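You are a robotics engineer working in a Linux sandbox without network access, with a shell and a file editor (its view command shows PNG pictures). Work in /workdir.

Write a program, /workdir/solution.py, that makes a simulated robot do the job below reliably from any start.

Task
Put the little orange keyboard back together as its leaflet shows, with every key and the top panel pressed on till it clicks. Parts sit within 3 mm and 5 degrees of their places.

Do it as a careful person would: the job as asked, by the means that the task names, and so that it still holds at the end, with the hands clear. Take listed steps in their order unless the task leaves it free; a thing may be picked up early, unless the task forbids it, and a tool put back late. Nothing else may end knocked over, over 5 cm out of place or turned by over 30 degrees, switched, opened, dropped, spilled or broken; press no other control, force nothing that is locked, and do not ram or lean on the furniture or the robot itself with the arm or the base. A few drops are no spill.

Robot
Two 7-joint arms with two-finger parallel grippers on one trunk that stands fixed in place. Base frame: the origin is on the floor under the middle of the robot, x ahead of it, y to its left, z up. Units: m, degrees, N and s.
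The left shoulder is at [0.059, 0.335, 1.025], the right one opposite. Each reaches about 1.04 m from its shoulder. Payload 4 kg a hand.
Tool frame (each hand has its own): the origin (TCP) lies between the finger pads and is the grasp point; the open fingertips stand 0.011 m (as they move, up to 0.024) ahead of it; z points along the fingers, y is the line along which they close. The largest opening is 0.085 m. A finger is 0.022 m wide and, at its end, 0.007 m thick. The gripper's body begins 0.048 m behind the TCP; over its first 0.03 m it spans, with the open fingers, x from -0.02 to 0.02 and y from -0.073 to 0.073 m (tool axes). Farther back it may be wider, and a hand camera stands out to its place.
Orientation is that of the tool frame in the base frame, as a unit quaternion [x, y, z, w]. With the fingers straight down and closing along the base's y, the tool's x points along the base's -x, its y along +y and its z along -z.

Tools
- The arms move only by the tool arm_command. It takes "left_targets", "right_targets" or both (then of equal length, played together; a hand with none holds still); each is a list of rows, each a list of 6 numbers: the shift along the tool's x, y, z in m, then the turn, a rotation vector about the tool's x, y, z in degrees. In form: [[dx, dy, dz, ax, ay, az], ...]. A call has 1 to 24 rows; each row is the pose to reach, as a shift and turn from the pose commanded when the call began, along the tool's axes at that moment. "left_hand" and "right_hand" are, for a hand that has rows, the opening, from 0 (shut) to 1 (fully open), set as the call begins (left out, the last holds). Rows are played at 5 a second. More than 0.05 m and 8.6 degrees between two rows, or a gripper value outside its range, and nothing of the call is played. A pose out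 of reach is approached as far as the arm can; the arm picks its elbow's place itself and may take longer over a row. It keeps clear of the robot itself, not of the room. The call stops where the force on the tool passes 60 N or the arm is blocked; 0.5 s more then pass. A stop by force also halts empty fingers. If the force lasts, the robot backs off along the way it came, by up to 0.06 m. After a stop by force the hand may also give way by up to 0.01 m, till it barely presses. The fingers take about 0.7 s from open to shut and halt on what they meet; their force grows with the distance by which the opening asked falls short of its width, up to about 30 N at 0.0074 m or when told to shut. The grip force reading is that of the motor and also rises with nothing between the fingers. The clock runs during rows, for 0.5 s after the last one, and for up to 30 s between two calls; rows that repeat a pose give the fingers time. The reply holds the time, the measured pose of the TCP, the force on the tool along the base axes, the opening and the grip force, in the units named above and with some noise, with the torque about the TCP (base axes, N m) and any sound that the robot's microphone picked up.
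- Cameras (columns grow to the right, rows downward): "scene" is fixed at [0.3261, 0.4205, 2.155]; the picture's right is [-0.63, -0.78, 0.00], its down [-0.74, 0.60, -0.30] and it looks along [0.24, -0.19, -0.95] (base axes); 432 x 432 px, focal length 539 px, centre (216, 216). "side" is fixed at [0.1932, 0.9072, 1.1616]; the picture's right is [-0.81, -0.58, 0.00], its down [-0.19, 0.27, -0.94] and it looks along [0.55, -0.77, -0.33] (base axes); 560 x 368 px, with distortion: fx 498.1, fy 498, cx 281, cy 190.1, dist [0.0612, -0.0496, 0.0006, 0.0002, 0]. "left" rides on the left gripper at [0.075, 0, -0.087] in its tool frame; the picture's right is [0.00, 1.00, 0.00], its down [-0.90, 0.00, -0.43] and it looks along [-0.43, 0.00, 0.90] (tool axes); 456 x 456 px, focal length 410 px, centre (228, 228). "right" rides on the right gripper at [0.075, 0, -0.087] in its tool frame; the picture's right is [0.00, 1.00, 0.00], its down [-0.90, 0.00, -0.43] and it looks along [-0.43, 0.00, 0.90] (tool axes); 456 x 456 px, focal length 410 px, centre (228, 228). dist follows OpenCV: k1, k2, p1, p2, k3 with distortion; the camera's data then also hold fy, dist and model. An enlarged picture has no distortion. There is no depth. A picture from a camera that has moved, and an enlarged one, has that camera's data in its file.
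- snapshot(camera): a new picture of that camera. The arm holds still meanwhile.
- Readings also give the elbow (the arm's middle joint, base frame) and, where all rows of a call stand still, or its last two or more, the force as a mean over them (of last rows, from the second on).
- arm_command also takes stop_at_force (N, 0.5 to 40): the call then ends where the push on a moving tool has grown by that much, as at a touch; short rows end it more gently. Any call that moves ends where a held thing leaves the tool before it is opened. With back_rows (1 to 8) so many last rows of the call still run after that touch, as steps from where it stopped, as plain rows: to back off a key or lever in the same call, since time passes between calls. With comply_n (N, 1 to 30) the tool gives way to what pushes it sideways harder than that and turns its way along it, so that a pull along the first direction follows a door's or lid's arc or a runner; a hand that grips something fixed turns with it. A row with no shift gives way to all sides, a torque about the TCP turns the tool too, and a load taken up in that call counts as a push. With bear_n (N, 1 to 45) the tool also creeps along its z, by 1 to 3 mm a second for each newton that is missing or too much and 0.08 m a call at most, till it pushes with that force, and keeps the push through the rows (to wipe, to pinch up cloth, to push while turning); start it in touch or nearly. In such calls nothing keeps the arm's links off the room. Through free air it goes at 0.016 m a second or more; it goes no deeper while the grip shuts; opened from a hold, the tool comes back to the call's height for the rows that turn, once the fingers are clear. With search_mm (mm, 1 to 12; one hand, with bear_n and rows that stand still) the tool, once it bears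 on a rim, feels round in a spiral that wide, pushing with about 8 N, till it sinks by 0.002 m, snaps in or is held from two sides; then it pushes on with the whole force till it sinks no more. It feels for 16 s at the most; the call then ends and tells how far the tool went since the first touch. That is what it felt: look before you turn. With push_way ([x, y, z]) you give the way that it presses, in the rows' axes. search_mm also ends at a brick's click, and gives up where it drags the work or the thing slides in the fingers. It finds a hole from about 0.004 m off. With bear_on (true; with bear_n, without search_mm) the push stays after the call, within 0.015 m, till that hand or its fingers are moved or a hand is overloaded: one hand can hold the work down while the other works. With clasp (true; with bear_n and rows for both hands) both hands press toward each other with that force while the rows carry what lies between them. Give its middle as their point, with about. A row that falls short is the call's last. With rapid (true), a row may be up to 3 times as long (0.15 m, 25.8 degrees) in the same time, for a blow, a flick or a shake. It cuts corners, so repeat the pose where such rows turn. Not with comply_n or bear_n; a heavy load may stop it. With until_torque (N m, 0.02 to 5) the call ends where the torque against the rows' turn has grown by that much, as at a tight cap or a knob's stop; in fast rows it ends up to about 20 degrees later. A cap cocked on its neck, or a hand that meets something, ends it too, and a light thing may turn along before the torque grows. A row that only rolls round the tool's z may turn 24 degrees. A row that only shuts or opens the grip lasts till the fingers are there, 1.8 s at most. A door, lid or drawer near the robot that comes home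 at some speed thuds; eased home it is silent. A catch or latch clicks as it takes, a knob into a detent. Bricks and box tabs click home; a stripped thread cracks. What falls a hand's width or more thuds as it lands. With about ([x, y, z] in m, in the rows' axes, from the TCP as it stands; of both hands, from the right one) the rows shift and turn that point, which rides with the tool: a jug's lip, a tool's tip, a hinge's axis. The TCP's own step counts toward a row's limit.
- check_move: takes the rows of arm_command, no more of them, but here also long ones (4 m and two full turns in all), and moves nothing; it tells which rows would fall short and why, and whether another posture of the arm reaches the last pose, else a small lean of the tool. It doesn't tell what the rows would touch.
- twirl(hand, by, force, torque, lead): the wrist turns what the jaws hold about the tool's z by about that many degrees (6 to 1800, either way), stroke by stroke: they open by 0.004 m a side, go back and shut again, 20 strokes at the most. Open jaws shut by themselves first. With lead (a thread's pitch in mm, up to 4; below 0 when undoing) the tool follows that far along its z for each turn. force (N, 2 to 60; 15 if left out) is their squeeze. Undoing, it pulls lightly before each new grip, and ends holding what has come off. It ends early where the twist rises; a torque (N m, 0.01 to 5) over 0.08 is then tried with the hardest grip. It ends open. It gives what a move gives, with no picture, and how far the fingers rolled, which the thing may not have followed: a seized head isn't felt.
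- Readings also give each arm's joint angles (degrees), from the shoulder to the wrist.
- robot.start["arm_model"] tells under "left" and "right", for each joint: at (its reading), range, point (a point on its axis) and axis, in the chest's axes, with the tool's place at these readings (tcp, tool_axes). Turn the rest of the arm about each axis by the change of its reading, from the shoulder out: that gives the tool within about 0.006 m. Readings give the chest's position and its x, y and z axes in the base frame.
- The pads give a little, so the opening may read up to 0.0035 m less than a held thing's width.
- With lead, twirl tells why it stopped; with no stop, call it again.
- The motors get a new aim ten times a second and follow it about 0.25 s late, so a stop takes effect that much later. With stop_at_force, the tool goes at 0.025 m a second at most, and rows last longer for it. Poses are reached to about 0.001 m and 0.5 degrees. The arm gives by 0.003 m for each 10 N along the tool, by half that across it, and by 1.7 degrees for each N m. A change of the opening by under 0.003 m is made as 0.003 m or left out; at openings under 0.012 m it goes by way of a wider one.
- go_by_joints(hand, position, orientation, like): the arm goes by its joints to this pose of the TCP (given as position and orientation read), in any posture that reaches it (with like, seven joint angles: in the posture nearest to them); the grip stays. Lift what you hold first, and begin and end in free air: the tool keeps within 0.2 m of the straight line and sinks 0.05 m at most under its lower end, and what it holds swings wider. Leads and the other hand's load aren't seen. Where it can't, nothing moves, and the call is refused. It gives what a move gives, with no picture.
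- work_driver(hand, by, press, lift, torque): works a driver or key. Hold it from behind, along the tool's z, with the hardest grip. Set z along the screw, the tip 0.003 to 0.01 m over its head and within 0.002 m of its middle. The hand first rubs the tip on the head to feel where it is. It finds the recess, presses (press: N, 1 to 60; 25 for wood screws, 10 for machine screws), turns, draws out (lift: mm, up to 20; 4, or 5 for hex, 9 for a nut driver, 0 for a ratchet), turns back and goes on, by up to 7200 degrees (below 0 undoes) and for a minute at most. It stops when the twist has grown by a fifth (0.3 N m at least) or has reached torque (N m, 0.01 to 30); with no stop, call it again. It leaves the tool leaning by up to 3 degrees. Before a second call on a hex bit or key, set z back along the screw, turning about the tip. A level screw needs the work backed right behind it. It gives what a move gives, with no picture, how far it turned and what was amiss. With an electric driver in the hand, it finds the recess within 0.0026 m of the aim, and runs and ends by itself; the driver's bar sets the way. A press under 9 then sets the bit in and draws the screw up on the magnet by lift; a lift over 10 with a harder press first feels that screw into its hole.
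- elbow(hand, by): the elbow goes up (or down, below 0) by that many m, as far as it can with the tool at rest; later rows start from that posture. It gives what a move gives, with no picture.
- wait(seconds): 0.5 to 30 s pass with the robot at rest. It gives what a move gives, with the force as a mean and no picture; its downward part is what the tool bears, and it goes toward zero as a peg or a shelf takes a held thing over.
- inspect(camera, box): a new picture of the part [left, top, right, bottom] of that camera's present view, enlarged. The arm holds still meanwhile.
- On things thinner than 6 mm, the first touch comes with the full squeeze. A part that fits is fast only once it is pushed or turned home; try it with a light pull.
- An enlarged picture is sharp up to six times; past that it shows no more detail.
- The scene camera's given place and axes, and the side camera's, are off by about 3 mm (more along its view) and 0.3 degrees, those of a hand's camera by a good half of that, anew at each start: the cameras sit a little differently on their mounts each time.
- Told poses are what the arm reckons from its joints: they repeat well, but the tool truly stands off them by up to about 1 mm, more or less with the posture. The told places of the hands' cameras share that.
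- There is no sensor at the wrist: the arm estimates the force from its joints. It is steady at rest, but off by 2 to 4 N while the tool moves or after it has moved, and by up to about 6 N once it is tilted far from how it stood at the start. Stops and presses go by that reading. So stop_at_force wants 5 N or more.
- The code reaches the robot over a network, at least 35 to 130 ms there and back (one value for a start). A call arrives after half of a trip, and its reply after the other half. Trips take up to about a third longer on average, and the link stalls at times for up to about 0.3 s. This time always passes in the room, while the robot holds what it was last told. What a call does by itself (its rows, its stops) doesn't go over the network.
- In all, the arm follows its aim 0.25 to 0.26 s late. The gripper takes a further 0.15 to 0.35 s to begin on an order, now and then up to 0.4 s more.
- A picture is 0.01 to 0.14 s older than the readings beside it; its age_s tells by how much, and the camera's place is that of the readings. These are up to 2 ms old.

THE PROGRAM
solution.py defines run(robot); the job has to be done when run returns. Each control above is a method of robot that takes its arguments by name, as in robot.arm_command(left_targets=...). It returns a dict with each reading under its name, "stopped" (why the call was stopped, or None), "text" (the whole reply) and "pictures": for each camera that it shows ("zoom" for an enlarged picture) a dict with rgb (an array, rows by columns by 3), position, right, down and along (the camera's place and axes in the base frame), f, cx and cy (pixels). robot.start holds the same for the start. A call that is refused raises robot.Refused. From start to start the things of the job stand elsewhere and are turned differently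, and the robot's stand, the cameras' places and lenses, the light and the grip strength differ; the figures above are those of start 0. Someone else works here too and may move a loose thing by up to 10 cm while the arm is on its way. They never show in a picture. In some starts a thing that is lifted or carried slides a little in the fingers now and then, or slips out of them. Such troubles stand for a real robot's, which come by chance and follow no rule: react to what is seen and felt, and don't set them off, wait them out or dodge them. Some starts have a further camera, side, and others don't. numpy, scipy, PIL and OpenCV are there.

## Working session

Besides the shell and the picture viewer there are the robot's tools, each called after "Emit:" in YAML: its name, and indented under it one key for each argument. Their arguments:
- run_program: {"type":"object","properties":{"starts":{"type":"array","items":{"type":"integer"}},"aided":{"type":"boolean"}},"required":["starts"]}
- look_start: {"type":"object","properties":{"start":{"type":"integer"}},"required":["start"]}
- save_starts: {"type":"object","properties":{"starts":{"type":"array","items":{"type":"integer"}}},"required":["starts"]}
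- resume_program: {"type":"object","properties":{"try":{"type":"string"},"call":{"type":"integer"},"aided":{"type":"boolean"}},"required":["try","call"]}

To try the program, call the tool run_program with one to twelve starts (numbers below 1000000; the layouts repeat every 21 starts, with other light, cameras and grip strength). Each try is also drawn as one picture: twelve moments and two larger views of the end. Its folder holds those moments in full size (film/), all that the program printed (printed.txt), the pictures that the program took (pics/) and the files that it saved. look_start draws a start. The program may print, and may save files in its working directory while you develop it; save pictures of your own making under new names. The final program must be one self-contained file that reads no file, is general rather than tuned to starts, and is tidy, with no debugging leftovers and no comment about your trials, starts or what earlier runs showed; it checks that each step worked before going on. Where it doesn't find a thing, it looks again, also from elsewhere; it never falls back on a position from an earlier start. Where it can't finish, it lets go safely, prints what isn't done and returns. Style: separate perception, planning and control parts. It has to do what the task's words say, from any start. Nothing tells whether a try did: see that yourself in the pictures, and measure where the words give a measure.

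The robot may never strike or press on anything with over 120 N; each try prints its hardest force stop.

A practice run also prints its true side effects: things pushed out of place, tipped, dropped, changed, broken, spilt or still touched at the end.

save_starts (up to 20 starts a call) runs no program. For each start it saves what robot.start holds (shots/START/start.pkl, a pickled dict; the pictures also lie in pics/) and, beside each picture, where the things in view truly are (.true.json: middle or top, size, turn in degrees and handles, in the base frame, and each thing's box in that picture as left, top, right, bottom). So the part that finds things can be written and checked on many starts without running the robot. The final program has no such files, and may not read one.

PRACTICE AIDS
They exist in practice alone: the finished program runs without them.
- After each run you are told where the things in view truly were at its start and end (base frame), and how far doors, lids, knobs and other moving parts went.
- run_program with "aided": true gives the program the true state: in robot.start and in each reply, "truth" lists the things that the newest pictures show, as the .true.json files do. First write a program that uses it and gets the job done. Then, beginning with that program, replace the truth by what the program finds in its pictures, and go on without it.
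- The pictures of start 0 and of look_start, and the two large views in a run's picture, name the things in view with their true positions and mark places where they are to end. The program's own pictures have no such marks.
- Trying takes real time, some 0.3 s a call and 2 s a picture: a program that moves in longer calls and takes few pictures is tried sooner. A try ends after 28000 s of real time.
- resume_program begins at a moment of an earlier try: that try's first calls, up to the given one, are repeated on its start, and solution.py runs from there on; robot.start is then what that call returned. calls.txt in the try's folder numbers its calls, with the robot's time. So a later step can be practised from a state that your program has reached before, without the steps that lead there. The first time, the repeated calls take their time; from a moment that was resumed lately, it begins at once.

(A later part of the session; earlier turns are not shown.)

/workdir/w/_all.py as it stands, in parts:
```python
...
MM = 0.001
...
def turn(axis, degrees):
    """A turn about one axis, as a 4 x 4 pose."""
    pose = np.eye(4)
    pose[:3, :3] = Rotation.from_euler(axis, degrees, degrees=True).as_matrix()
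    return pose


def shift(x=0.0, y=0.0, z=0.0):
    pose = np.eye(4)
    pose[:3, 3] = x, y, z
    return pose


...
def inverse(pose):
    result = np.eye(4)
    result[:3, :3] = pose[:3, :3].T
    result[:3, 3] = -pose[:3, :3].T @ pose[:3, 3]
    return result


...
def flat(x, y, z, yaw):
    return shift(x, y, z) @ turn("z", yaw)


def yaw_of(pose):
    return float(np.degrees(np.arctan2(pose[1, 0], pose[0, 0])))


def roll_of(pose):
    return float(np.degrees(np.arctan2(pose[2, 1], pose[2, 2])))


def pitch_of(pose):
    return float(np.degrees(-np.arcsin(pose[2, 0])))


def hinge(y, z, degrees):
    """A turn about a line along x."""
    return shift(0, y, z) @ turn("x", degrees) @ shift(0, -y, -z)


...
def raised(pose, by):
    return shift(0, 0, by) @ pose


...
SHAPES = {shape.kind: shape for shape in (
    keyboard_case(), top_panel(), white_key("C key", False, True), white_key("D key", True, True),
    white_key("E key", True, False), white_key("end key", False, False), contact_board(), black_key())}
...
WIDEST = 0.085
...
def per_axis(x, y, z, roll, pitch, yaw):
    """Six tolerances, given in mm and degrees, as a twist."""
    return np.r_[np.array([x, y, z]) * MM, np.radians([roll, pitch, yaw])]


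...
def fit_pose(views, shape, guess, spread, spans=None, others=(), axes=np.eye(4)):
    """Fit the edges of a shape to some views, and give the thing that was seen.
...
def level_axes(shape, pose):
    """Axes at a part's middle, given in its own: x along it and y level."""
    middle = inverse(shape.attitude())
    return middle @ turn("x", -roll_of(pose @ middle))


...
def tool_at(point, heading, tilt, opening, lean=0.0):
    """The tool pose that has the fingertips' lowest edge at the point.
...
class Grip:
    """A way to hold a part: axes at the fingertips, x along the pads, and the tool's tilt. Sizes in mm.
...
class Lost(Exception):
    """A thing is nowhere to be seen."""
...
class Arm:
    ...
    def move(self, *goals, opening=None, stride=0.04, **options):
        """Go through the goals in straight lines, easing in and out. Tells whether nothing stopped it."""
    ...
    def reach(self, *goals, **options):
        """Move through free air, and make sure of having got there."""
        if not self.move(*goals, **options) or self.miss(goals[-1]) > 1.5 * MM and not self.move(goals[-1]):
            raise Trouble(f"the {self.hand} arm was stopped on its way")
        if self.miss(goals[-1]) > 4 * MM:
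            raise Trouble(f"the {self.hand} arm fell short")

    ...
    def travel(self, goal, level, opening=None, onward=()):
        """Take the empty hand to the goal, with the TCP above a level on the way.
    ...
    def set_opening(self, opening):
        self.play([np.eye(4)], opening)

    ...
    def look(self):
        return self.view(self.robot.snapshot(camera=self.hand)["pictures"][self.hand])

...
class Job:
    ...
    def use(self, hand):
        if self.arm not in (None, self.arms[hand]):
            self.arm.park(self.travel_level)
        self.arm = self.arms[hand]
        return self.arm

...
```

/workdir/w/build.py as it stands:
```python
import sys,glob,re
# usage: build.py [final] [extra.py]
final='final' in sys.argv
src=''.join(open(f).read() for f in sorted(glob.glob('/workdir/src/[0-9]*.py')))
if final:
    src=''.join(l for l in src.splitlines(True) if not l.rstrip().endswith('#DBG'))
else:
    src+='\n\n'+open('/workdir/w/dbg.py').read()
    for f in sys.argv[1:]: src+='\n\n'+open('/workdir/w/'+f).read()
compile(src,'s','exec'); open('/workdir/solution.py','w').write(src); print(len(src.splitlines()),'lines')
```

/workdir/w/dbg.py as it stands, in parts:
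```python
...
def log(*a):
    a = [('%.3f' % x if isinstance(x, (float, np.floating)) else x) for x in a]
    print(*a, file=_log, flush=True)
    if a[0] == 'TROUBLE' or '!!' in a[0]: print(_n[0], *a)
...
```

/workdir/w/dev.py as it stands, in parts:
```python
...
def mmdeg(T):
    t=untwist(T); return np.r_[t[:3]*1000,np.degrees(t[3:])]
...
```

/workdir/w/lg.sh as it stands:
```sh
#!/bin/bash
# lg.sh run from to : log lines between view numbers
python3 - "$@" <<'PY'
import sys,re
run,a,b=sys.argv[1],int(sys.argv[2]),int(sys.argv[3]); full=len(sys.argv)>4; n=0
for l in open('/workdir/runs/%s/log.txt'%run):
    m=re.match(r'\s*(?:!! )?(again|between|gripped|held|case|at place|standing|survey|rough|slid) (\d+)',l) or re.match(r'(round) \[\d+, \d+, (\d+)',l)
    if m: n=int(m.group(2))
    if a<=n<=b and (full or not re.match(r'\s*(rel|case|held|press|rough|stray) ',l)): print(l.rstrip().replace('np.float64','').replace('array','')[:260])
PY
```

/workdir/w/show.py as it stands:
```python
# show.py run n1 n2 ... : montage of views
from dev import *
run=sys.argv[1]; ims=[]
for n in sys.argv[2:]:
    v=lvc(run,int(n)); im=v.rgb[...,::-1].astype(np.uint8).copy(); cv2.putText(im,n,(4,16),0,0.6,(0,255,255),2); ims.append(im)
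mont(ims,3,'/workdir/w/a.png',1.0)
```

```bash
cd /workdir; bash w/lg.sh 038_start28 8 18 | cut -c1-200 | grep -v posture | head; tail -18 runs/038_start28/trace.txt | cut -c1-150; cd w; rm -f a.png; python3 show.py 038_start28 9 10 11 12 13 14
```

```text
round [6, 7, 8] board [840. 310. 780.] [] [('board', ([802.37, 284.48, 752.34]), ([-125.6 ,   -0.63, -172.17]))]
   !! moving board [848.   500.   753.86] 90.000 60.000
take board [802.37 284.48 752.34] -125.597 left cost 1.750 skew 0 [-30.     9.     0.75] room 8.328
   again 9 board ('board', ([ 0.51, -0.28,  2.09, -6.42, -0.14,  0.04]), (0.94))
   gripped 10 [ 0.01 -0.87  0.36 -0.   -0.    0.  ] 0.589
   hanging 11 0.000
   down 12 0.000 [-0.13 -1.18 -1.42 -0.08  0.31 -0.24]
 173.0 l [778 345 890] yaw 61 w 84.8 J [ 17  49  40  81 -64  39 -10] E [ 37  24 130] F [-1  0 -2] travel take relay
 174.9 l [778 346 847] yaw 62 w 30.7 J [ 15  51  35  83 -68  34  -4] E [ 38  25 128] F [-1 -1  1] travel take relay
 176.5 l [804 324 805] yaw 59 w 30.7 J [ 20  61  43  70 -58  41 -21] E [ 41  21 122] F [-3 -1  0] take relay make_handy
 178.3 l [813 318 777] yaw 59 w 30.7 J [ 20  65  43  68 -61  40 -21] E [ 42  21 120] F [0 0 0] take relay make_handy
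 179.2 l [814 318 779] yaw 60 w 30.7 J [ 20  64  43  69 -61  39 -21] E [ 42  20 120] F [-1  0 -1] take relay make_handy
 180.4 l [814 318 779] yaw 60 w 0.0 J [ 20  64  43  69 -61  39 -21] E [ 42  20 120] F [-1  0 -1] set_opening grip take
 182.7 l [813 318 849] yaw 60 w 0.0 J [ 21  59  46  67 -56  46 -26] E [ 40  20 124] F [ 0 -2 -2] move_held carry _sd2
 188.1 l [832 458 847] yaw -67 w 0.0 J [-13  58  11  60 -48  43 109] E [ 41  42 124] F [ 0 -1  0] move_held carry _sd2
 190.1 l [831 466 846] yaw -97 w 0.0 J [-16  61   8  52 -41  50 135] E [ 41  44 123] F [-2  1 -1] move_held carry _sd2
 191.7 l [830 465 800] yaw -97 w 0.0 J [-17  64   6  53 -42  46 138] E [ 42  45 120] F [-1  0  0] move_held _sd2 lay_down
 192.7 l [831 466 792] yaw -97 w 0.0 J [-17  65   5  54 -42  44 139] E [ 42  45 120] F [ 0 -1  0] move_held _sd2 lay_down
 193.5 l [831 465 786] yaw -97 w 0.0 J [-17  66   5  54 -42  44 139] E [ 42  45 120] F [-2  1 -2] move_held _sd2 lay_down
 194.3 l [830 466 784] yaw -97 w 0.0 J [-18  66   4  54 -42  44 139] E [ 42  45 120] F [ 0 -1 -1] move_held _sd2 lay_down
 195.9 l [830 465 784] yaw -97 w 30.7 J [-18  66   4  54 -42  44 139] E [ 42  45 120] F [ 0 -1 -1] set_opening _sd2 lay_down
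 197.0 l [830 466 814] yaw -97 w 30.7 J [-17  63   5  54 -41  46 137] E [ 42  45 121] F [-1  0  0] _sd2 lay_down relay
 198.7 l [830 465 890] yaw -97 w 30.7 J [-16  58   9  50 -40  54 132] E [ 40  43 125] F [-1  1 -3] rise_to travel park
 205.8 l [ 481  370 1011] yaw 0 w 30.7 J [-5 18  1 92  0 70  6] E [ 19  35 143] F [ 0  0 -1] travel park persist
 206.7 l [ 481  370 1011] yaw 0 w 30.7 J [-5 18  1 92  0 70  6] E [ 19  35 143] F [ 0  0 -1] travel park persist
```

View /workdir/w/a.png

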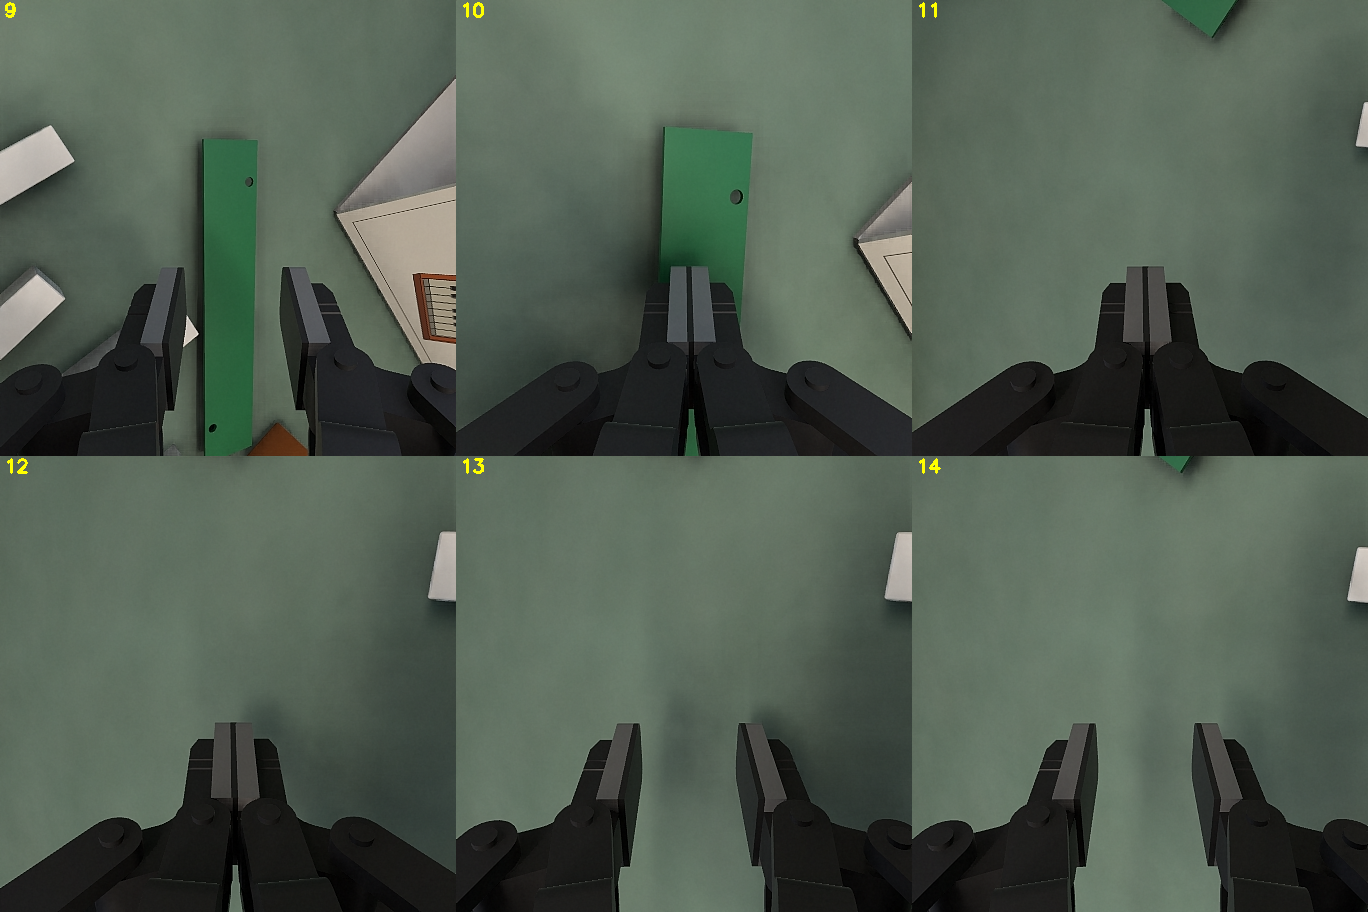

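```bash
cd /workdir; sed -n 84,88p runs/037_start28/trace.txt | cut -c1-150;  sed -n 102,116p runs/037_start28/trace.txt | cut -c1-150; cd w; rm -f a.png; python3 show.py 037_start28 24 25 26 29 30 31
```

```text
 375.1 l [821 507 889] yaw 96 w 85.3 J [ -8  52   2  63  15  34 -94] E [ 39  38 128] F [-1  0  0] travel take relay
 377.0 l [822 506 845] yaw 97 w 30.7 J [ -7  56   4  65  14  29 -96] E [ 40  38 126] F [0 1 0] travel take relay
 378.8 l [847 506 801] yaw 96 w 30.7 J [ -7  62   5  58  14  29 -96] E [ 43  38 122] F [-1 -1  0] take relay make_handy
 380.6 l [861 505 775] yaw 96 w 30.7 J [ -7  66   4  54  13  29 -96] E [ 44  38 119] F [0 0 0] take relay make_handy
 382.0 l [861 505 775] yaw 96 w 0.0 J [ -7  66   4  54  13  29 -96] E [ 44  38 119] F [ 0  1 -2] set_opening grip take
 424.1 l [842 504 890] yaw 99 w 85.3 J [ -8  56   0  55  18  40 -99] E [ 40  38 126] F [ 0 -2 -2] travel take relay
 425.6 l [842 503 844] yaw 99 w 30.4 J [  -7   59    2   57   19   34 -101] E [ 42  38 124] F [ 1 -1  0] travel take relay
 427.2 l [868 504 801] yaw 100 w 30.4 J [  -6   66    3   50   18   34 -102] E [ 44  38 120] F [-2  1  0] take relay make_handy
 429.0 l [882 505 775] yaw 99 w 30.4 J [  -7   70    2   44   17   36 -100] E [ 45  38 116] F [-1 -2  0] take relay make_handy
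 430.2 l [883 505 777] yaw 99 w 2.9 J [  -7   70    2   44   17   36 -100] E [ 45  38 117] F [ 1 -1  2] set_opening grip take
 432.9 l [882 504 844] yaw 99 w 2.1 J [ -8  66   0  42  18  43 -98] E [ 44  39 120] F [ 0  1 -3] move_held carry set_down
 437.9 l [845 490 846] yaw -7 w 2.1 J [-2 71 -6 31 39 66 -8] E [ 46  35 117] F [0 2 0] move_held carry set_down
 439.4 l [844 490 801] yaw -7 w 2.1 J [ -3  73  -8  34  42  62 -10] E [ 46  36 115] F [ 0  0 -1] move_held set_down lay_down
 441.1 l [844 490 792] yaw -7 w 2.1 J [ -3  74  -8  33  42  62 -11] E [ 46  36 114] F [1 0 2] move_held set_down lay_down
 442.0 l [846 489 791] yaw -7 w 2.1 J [ -3  74  -8  32  42  62 -11] E [ 46  35 114] F [-1 -1  6] move_held set_down lay_down
 443.3 l [843 490 780] yaw -7 w 0.0 J [ -3  75  -7  34  42  60 -12] E [ 47  36 114] F [ 2  0 -2] move_held set_down lay_down
 444.7 l [843 490 780] yaw -7 w 30.7 J [ -3  75  -7  34  42  60 -12] E [ 47  36 114] F [ 2  0 -2] set_opening let_go lay_down
 445.5 l [843 490 809] yaw -7 w 30.7 J [ -3  73  -8  33  41  63 -10] E [ 46  36 115] F [ 1  0 -2] let_go lay_down relay
 447.3 l [842 490 893] yaw -7 w 30.7 J [-3 68 -8 27 39 71 -4] E [ 45  35 118] F [ 0 -1 -1] rise_to travel look_down
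 451.4 l [810 508 928] yaw 0 w 30.7 J [-10  53  16  50 -25  55  28] E [ 39  40 127] F [-1  1 -2] travel look_down look_round
```

View /workdir/w/a.png

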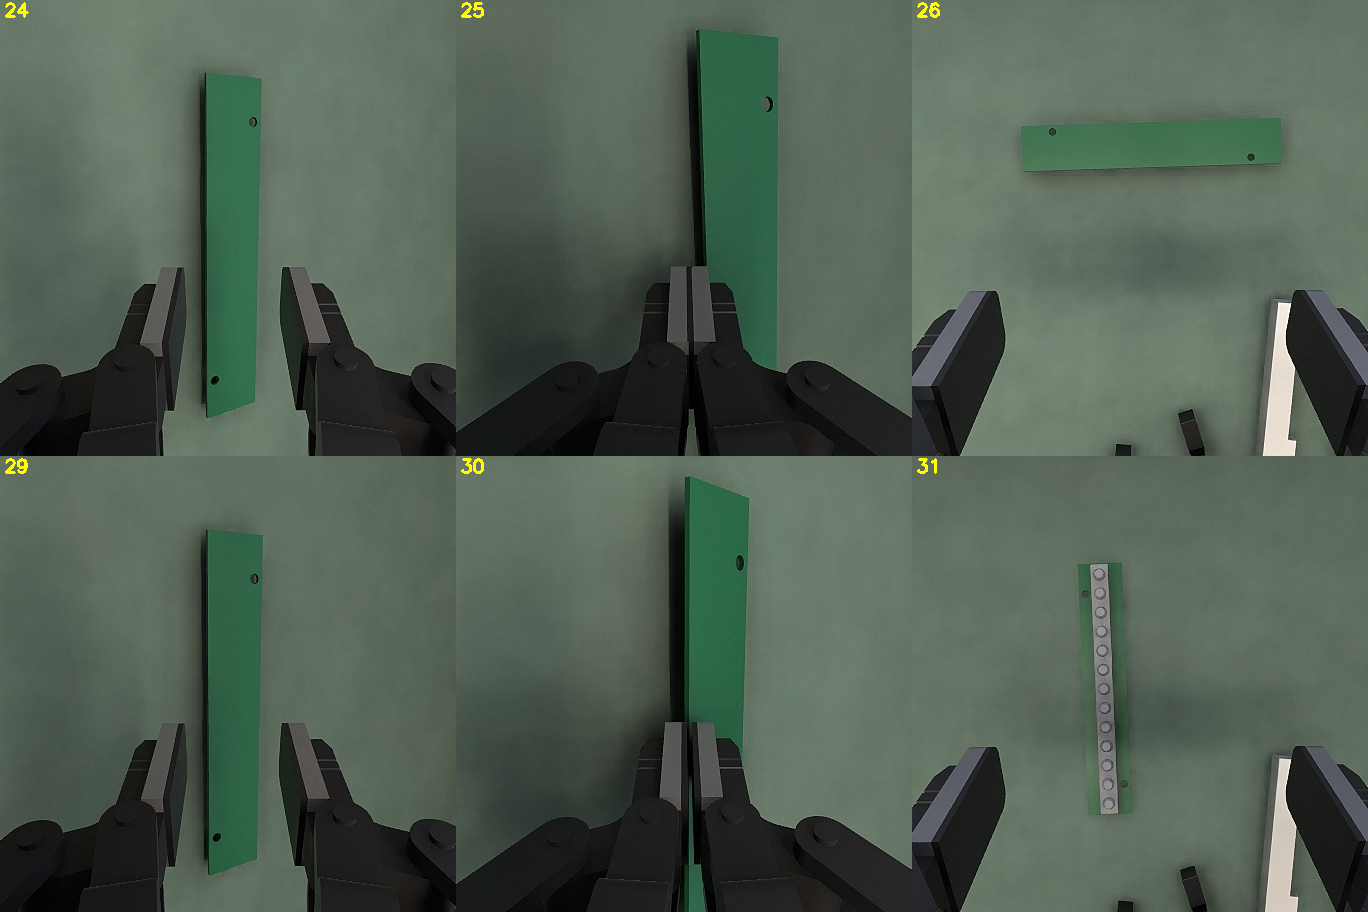

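```bash
cd /workdir; grep -n "go_by_joints" runs/038_start28/calls.txt | tail -4; cat > w/e11.py <<'E'
def _asm(self):
    b = self.bench; b.table_z = 0.74
    arm = self.use('left'); arm.set_opening(WIDEST); arm.look()
    shape = SHAPES['board'].all_round
    pose = flat(.8025, .2847, .7505, -125.5) @ turn('x', 180)
    axes = flat(.8025, .2847, .74, 54.5)       # x along the board, heading away; y to the left
    def see(guess):
        v = arm.look(); s = fit_pose([v], shape, guess, per_axis(8, 6, 3, 15, 1, 4), per_axis(6, 6, 0, 0, 0, 3), (), level_axes(shape, guess))
        log('   !! seen', v.n, (inverse(axes) @ s.pose)[:3, 3] * 1000, yaw_of(s.pose), pitch_of(s.pose), roll_of(s.pose), s.support); return s.pose
    tool = axes @ tool_at((0, -18 * MM, 4.5 * MM), 0, 30, 0)
    arm.travel(raised(tool, 0.08), self.travel_level, 0)
    see(pose)
    arm.reach(raised(tool, 0.012)); arm.move(tool, stop_at_force=6); arm.look(); arm.reach(raised(tool, 0.08))
    for side in (-1, 1): see(pose @ hinge(-3.1 * side * MM, 10.5 * MM, -35 * side))
    raise Lost('enough')
Job.assemble = _asm
E
python3 w/build.py e11.py
```

```text
64:64 146.2 s go_by_joints
66:66 149.5 s go_by_joints
73:73 173.0 s go_by_joints
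95:95 205.8 s go_by_joints
2280 lines
```

Emit:
resume_program:
  try: "036_start28"
  call: 44

```text
start 28: the program ran to its end; ended at 112 s after 13 calls; force stops 0; side effects: none; picture: runs/039_start28/film.png
truly, at the start (base frame, m): keyboard case middle [0.689, 0.081, 0.764], turned -92.0 degrees; contact board middle [0.83, 0.316, 0.745], turned -85.0 degrees; black key middle [0.661, 0.462, 0.753], turned -72.0 degrees; black key middle [0.635, 0.525, 0.753], turned -95.0 degrees; black key middle [0.7, -0.277, 0.753], turned -93.0 degrees; black key middle [0.71, -0.324, 0.753], turned -75.0 degrees; black key middle [0.593, -0.365, 0.753], turned -95.0 degrees; white key middle [0.647, -0.124, 0.748], turned -94.0 degrees; white key middle [0.662, 0.247, 0.748], turned -101.0 degrees; white key middle [0.676, 0.36, 0.748], turned -86.0 degrees; white key middle [0.718, 0.409, 0.748], turned -96.0 degrees; white key middle [0.764, -0.073, 0.748], turned -92.0 degrees; white key middle [0.679, -0.235, 0.748], turned -85.0 degrees; white key middle [0.638, -0.17, 0.748], turned -92.0 degrees; white key middle [0.712, 0.309, 0.748], turned -96.0 degrees; top panel middle [0.849, -0.224, 0.749], turned -91.0 degrees
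truly, at the end (base frame, m): keyboard case middle [0.689, 0.081, 0.764], turned -92.0 degrees; contact board middle [0.798, 0.288, 0.745], turned -125.0 degrees; black key middle [0.661, 0.462, 0.753], turned -72.0 degrees; black key middle [0.635, 0.525, 0.753], turned -95.0 degrees; black key middle [0.7, -0.277, 0.753], turned -93.0 degrees; black key middle [0.71, -0.324, 0.753], turned -75.0 degrees; black key middle [0.593, -0.365, 0.753], turned -95.0 degrees; white key middle [0.647, -0.124, 0.748], turned -94.0 degrees; white key middle [0.662, 0.247, 0.748], turned -101.0 degrees; white key middle [0.676, 0.36, 0.748], turned -86.0 degrees; white key middle [0.718, 0.409, 0.748], turned -96.0 degrees; white key middle [0.764, -0.073, 0.748], turned -92.0 degrees; white key middle [0.679, -0.235, 0.748], turned -85.0 degrees; white key middle [0.638, -0.17, 0.748], turned -92.0 degrees; white key middle [0.712, 0.31, 0.748], turned -96.0 degrees; top panel middle [0.849, -0.224, 0.749], turned -91.0 degrees
2    !! seen 2 [-1.09 -0.38 11.12] -125.426 -0.147 -179.658 0.975
4    !! seen 4 [-1.5   5.68 11.81] -125.233 0.178 -177.077 0.981
5    !! seen 5 [-0.78  0.66 11.95] -121.814 -0.406 161.347 0.567
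Not finished: enough. Still to be put on: board, black key, black key, black key, black key, black key, C key, C key, D key, D key, D key, E key, E key, end key, panel.
```

```bash
cd /workdir; cat > w/e11.py <<'E'
def _asm(self):
    b = self.bench; b.table_z = 0.74
    arm = self.use('left'); arm.set_opening(WIDEST); arm.look()
    shape = SHAPES['board'].all_round
    pose = flat(.8025, .2847, .7505, -125.5) @ turn('x', 180)
    axes = flat(.8025, .2847, .74, 54.5)       # x along the board, heading away; y to the left
    def fit(guess, spread, spans):
        v = arm.look(); s = fit_pose([v], shape, guess, spread, spans, (), level_axes(shape, guess)); s.n = v.n; return s
    for L, w, clear, push, tilt in ((45, 16, 0, 4, 15), (45, 16, 1.2, 4, 15), (45, 22, 0, 2, 30), (35, 18, 0, 3, 15), (55, 14, 0, 4, 15), (45, 14, 0, 9, 30)):
        s, c = np.sin(np.radians(L)), np.cos(np.radians(L))
        zt = 7 * s + clear; um = 16 - (9 - zt) * s / c - w / 2 * c; zm = zt + w / 2 * s
        at = lambda du, dz: axes @ tool_at((30 * MM, (um + du) * MM, (zm + dz) * MM), 0, tilt, w * MM, -L)
        arm.travel(at(60, 60), self.travel_level, w * MM)
        seen = fit(pose, per_axis(8, 8, .3, .3, .3, 4), per_axis(14, 14, 0, 0, 0, 5)); pose = seen.pose
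        axes = flat(*pose[:2, 3], .74, yaw_of(pose) + 180); pose = axes @ shift(z=10.5 * MM) @ turn('y', 180)
        log('   !! seen', seen.n, pose[:3, 3] * 1000, yaw_of(pose), seen.support)
        arm.reach(at(12, 10)); arm.move(at(6, 0), stop_at_force=8); arm.move(at(-push, 0), stop_at_force=8)
        log('   !! miss', mmdeg(inverse(at(-push, 0)) @ arm.pose), arm.force)
        arm.set_opening(0); w0 = arm.opening; f0 = arm.force; arm.look()
        arm.move(raised(arm.pose, 0.03), stride=0.02)
        g = arm.pose @ inverse(Grip(shift(-30 * MM, 11 * MM, .75 * MM) @ turn('x', -90) @ turn('z', 180), tilt, 1.5, 0).tool)
        best = max((fit(g @ hinge(11 * MM, 0, a), per_axis(3, 3, 3, 8, 3, 3), per_axis(3, 4, 4, 0, 0, 0)) for a in (0, 15)), key=lambda s: s.support)
        log('   !! trial', (L, w, clear, push, tilt), best.n, 'w', w0 * 1000, arm.opening * 1000, f0, mmdeg(inverse(g) @ best.pose), best.support)
        arm.move(at(0, 10)); arm.set_opening(0.02); arm.move(at(25, 25))
Job.assemble = _asm
E
python3 w/build.py e11.py
```

```text
2289 lines
```

Emit:
resume_program:
  try: "036_start28"
  call: 44

```text
start 28: the program ran to its end; ended at 212 s after 92 calls; force stops 0; side effects: none; picture: runs/040_start28/film.png
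truly, at the start (base frame, m): keyboard case middle [0.689, 0.081, 0.764], turned -92.0 degrees; contact board middle [0.83, 0.316, 0.745], turned -85.0 degrees; black key middle [0.661, 0.462, 0.753], turned -72.0 degrees; black key middle [0.635, 0.525, 0.753], turned -95.0 degrees; black key middle [0.7, -0.277, 0.753], turned -93.0 degrees; black key middle [0.71, -0.324, 0.753], turned -75.0 degrees; black key middle [0.593, -0.365, 0.753], turned -95.0 degrees; white key middle [0.647, -0.124, 0.748], turned -94.0 degrees; white key middle [0.662, 0.247, 0.748], turned -101.0 degrees; white key middle [0.676, 0.36, 0.748], turned -86.0 degrees; white key middle [0.718, 0.409, 0.748], turned -96.0 degrees; white key middle [0.764, -0.073, 0.748], turned -92.0 degrees; white key middle [0.679, -0.235, 0.748], turned -85.0 degrees; white key middle [0.638, -0.17, 0.748], turned -92.0 degrees; white key middle [0.712, 0.309, 0.748], turned -96.0 degrees; top panel middle [0.849, -0.224, 0.749], turned -91.0 degrees
truly, at the end (base frame, m): keyboard case middle [0.689, 0.081, 0.764], turned -92.0 degrees; contact board middle [0.784, 0.298, 0.748], turned -128.0 degrees; black key middle [0.661, 0.462, 0.753], turned -72.0 degrees; black key middle [0.635, 0.525, 0.753], turned -95.0 degrees; black key middle [0.7, -0.277, 0.753], turned -93.0 degrees; black key middle [0.71, -0.324, 0.753], turned -75.0 degrees; black key middle [0.593, -0.365, 0.753], turned -95.0 degrees; white key middle [0.647, -0.124, 0.748], turned -94.0 degrees; white key middle [0.654, 0.249, 0.748], turned -101.0 degrees; white key middle [0.681, 0.356, 0.748], turned -86.0 degrees; white key middle [0.718, 0.409, 0.748], turned -96.0 degrees; white key middle [0.764, -0.073, 0.748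], turned -92.0 degrees; white key middle [0.679, -0.235, 0.748], turned -85.0 degrees; white key middle [0.638, -0.17, 0.748], turned -92.0 degrees; white key middle [0.703, 0.315, 0.748], turned -92.0 degrees; top panel middle [0.849, -0.224, 0.749], turned -91.0 degrees
2    !! seen 2 [802.26 283.79 750.5 ] -125.459 0.980
2    !! miss [-0.07  0.67  0.11  0.29  0.13  0.14] [-1.7 -1.7 -2.4]
5    !! trial (45, 16, 0, 4, 15) 4 w 3.100 2.100 [-3.  -1.   1.3] [ 0.97 -2.19 -2.12  1.37 -0.1   2.77] 0.846
6    !! seen 6 [797.07 287.29 750.5 ] -126.136 0.978
6    !! miss [-0.15  0.24 -0.07  0.04  0.11 -0.01] [-2.3  1.2 -2.2]
9    !! trial (45, 16, 1.2, 4, 15) 9 w 2.900 2.100 [-1.7 -0.5  0.9] [ 0.62 -1.74 -0.43 10.78 -1.13  1.66] 0.884
10    !! seen 10 [789.14 291.56 750.5 ] -128.520 0.620
10    !! miss [ 0.47 -0.36 -0.02  0.22  0.08 -0.22] [-2.2  0.   0.4]
13    !! trial (45, 22, 0, 2, 30) 12 w 2.100 2.100 [-1.5  0.   2.2] [ 0.64  0.46  0.65 -1.38 -0.08 -0.28] 0.730
14    !! seen 14 [786.26 295.61 750.5 ] -127.462 0.460
14    !! miss [ 0.93 -0.16 -0.03 -0.    0.08 -0.04] [-1.  -0.8 -1.5]
17    !! trial (35, 18, 0, 3, 15) 17 w 3.100 2.100 [ 0.6 -0.2 -0.1] [ 0.26  0.56 -7.   17.62 -0.3  -1.49] 0.735
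18    !! seen 18 [784.71 296.57 750.5 ] -125.760 0.667
18    !! miss [ 5.09  4.51 -9.3   0.17  0.18 -0.07] [-1.5  1.  -0.9]
21    !! trial (55, 14, 0, 4, 15) 20 w 0.000 0.000 [-2.2  0.1 -1.1] [ 1.15  0.5   4.22 -1.64  0.24 -0.4 ] 0.368
22    !! seen 22 [787.36 297.2  750.5 ] -125.184 0.446
22    !! miss [-0.68 -0.91  0.18  0.12 -0.05  0.18] [-0.8 -0.4 -1.4]
25    !! trial (45, 14, 0, 9, 30) 24 w 2.300 2.100 [-0.7 -1.8  4.2] [ 0.11 -1.31 -2.06  1.74 -0.38  1.81] 0.899
```

```bash
cd /workdir/w; rm -f a.png; python3 show.py 040_start28 3 4 6 7 9 10 14 18 22
```

```text
(no output)
```

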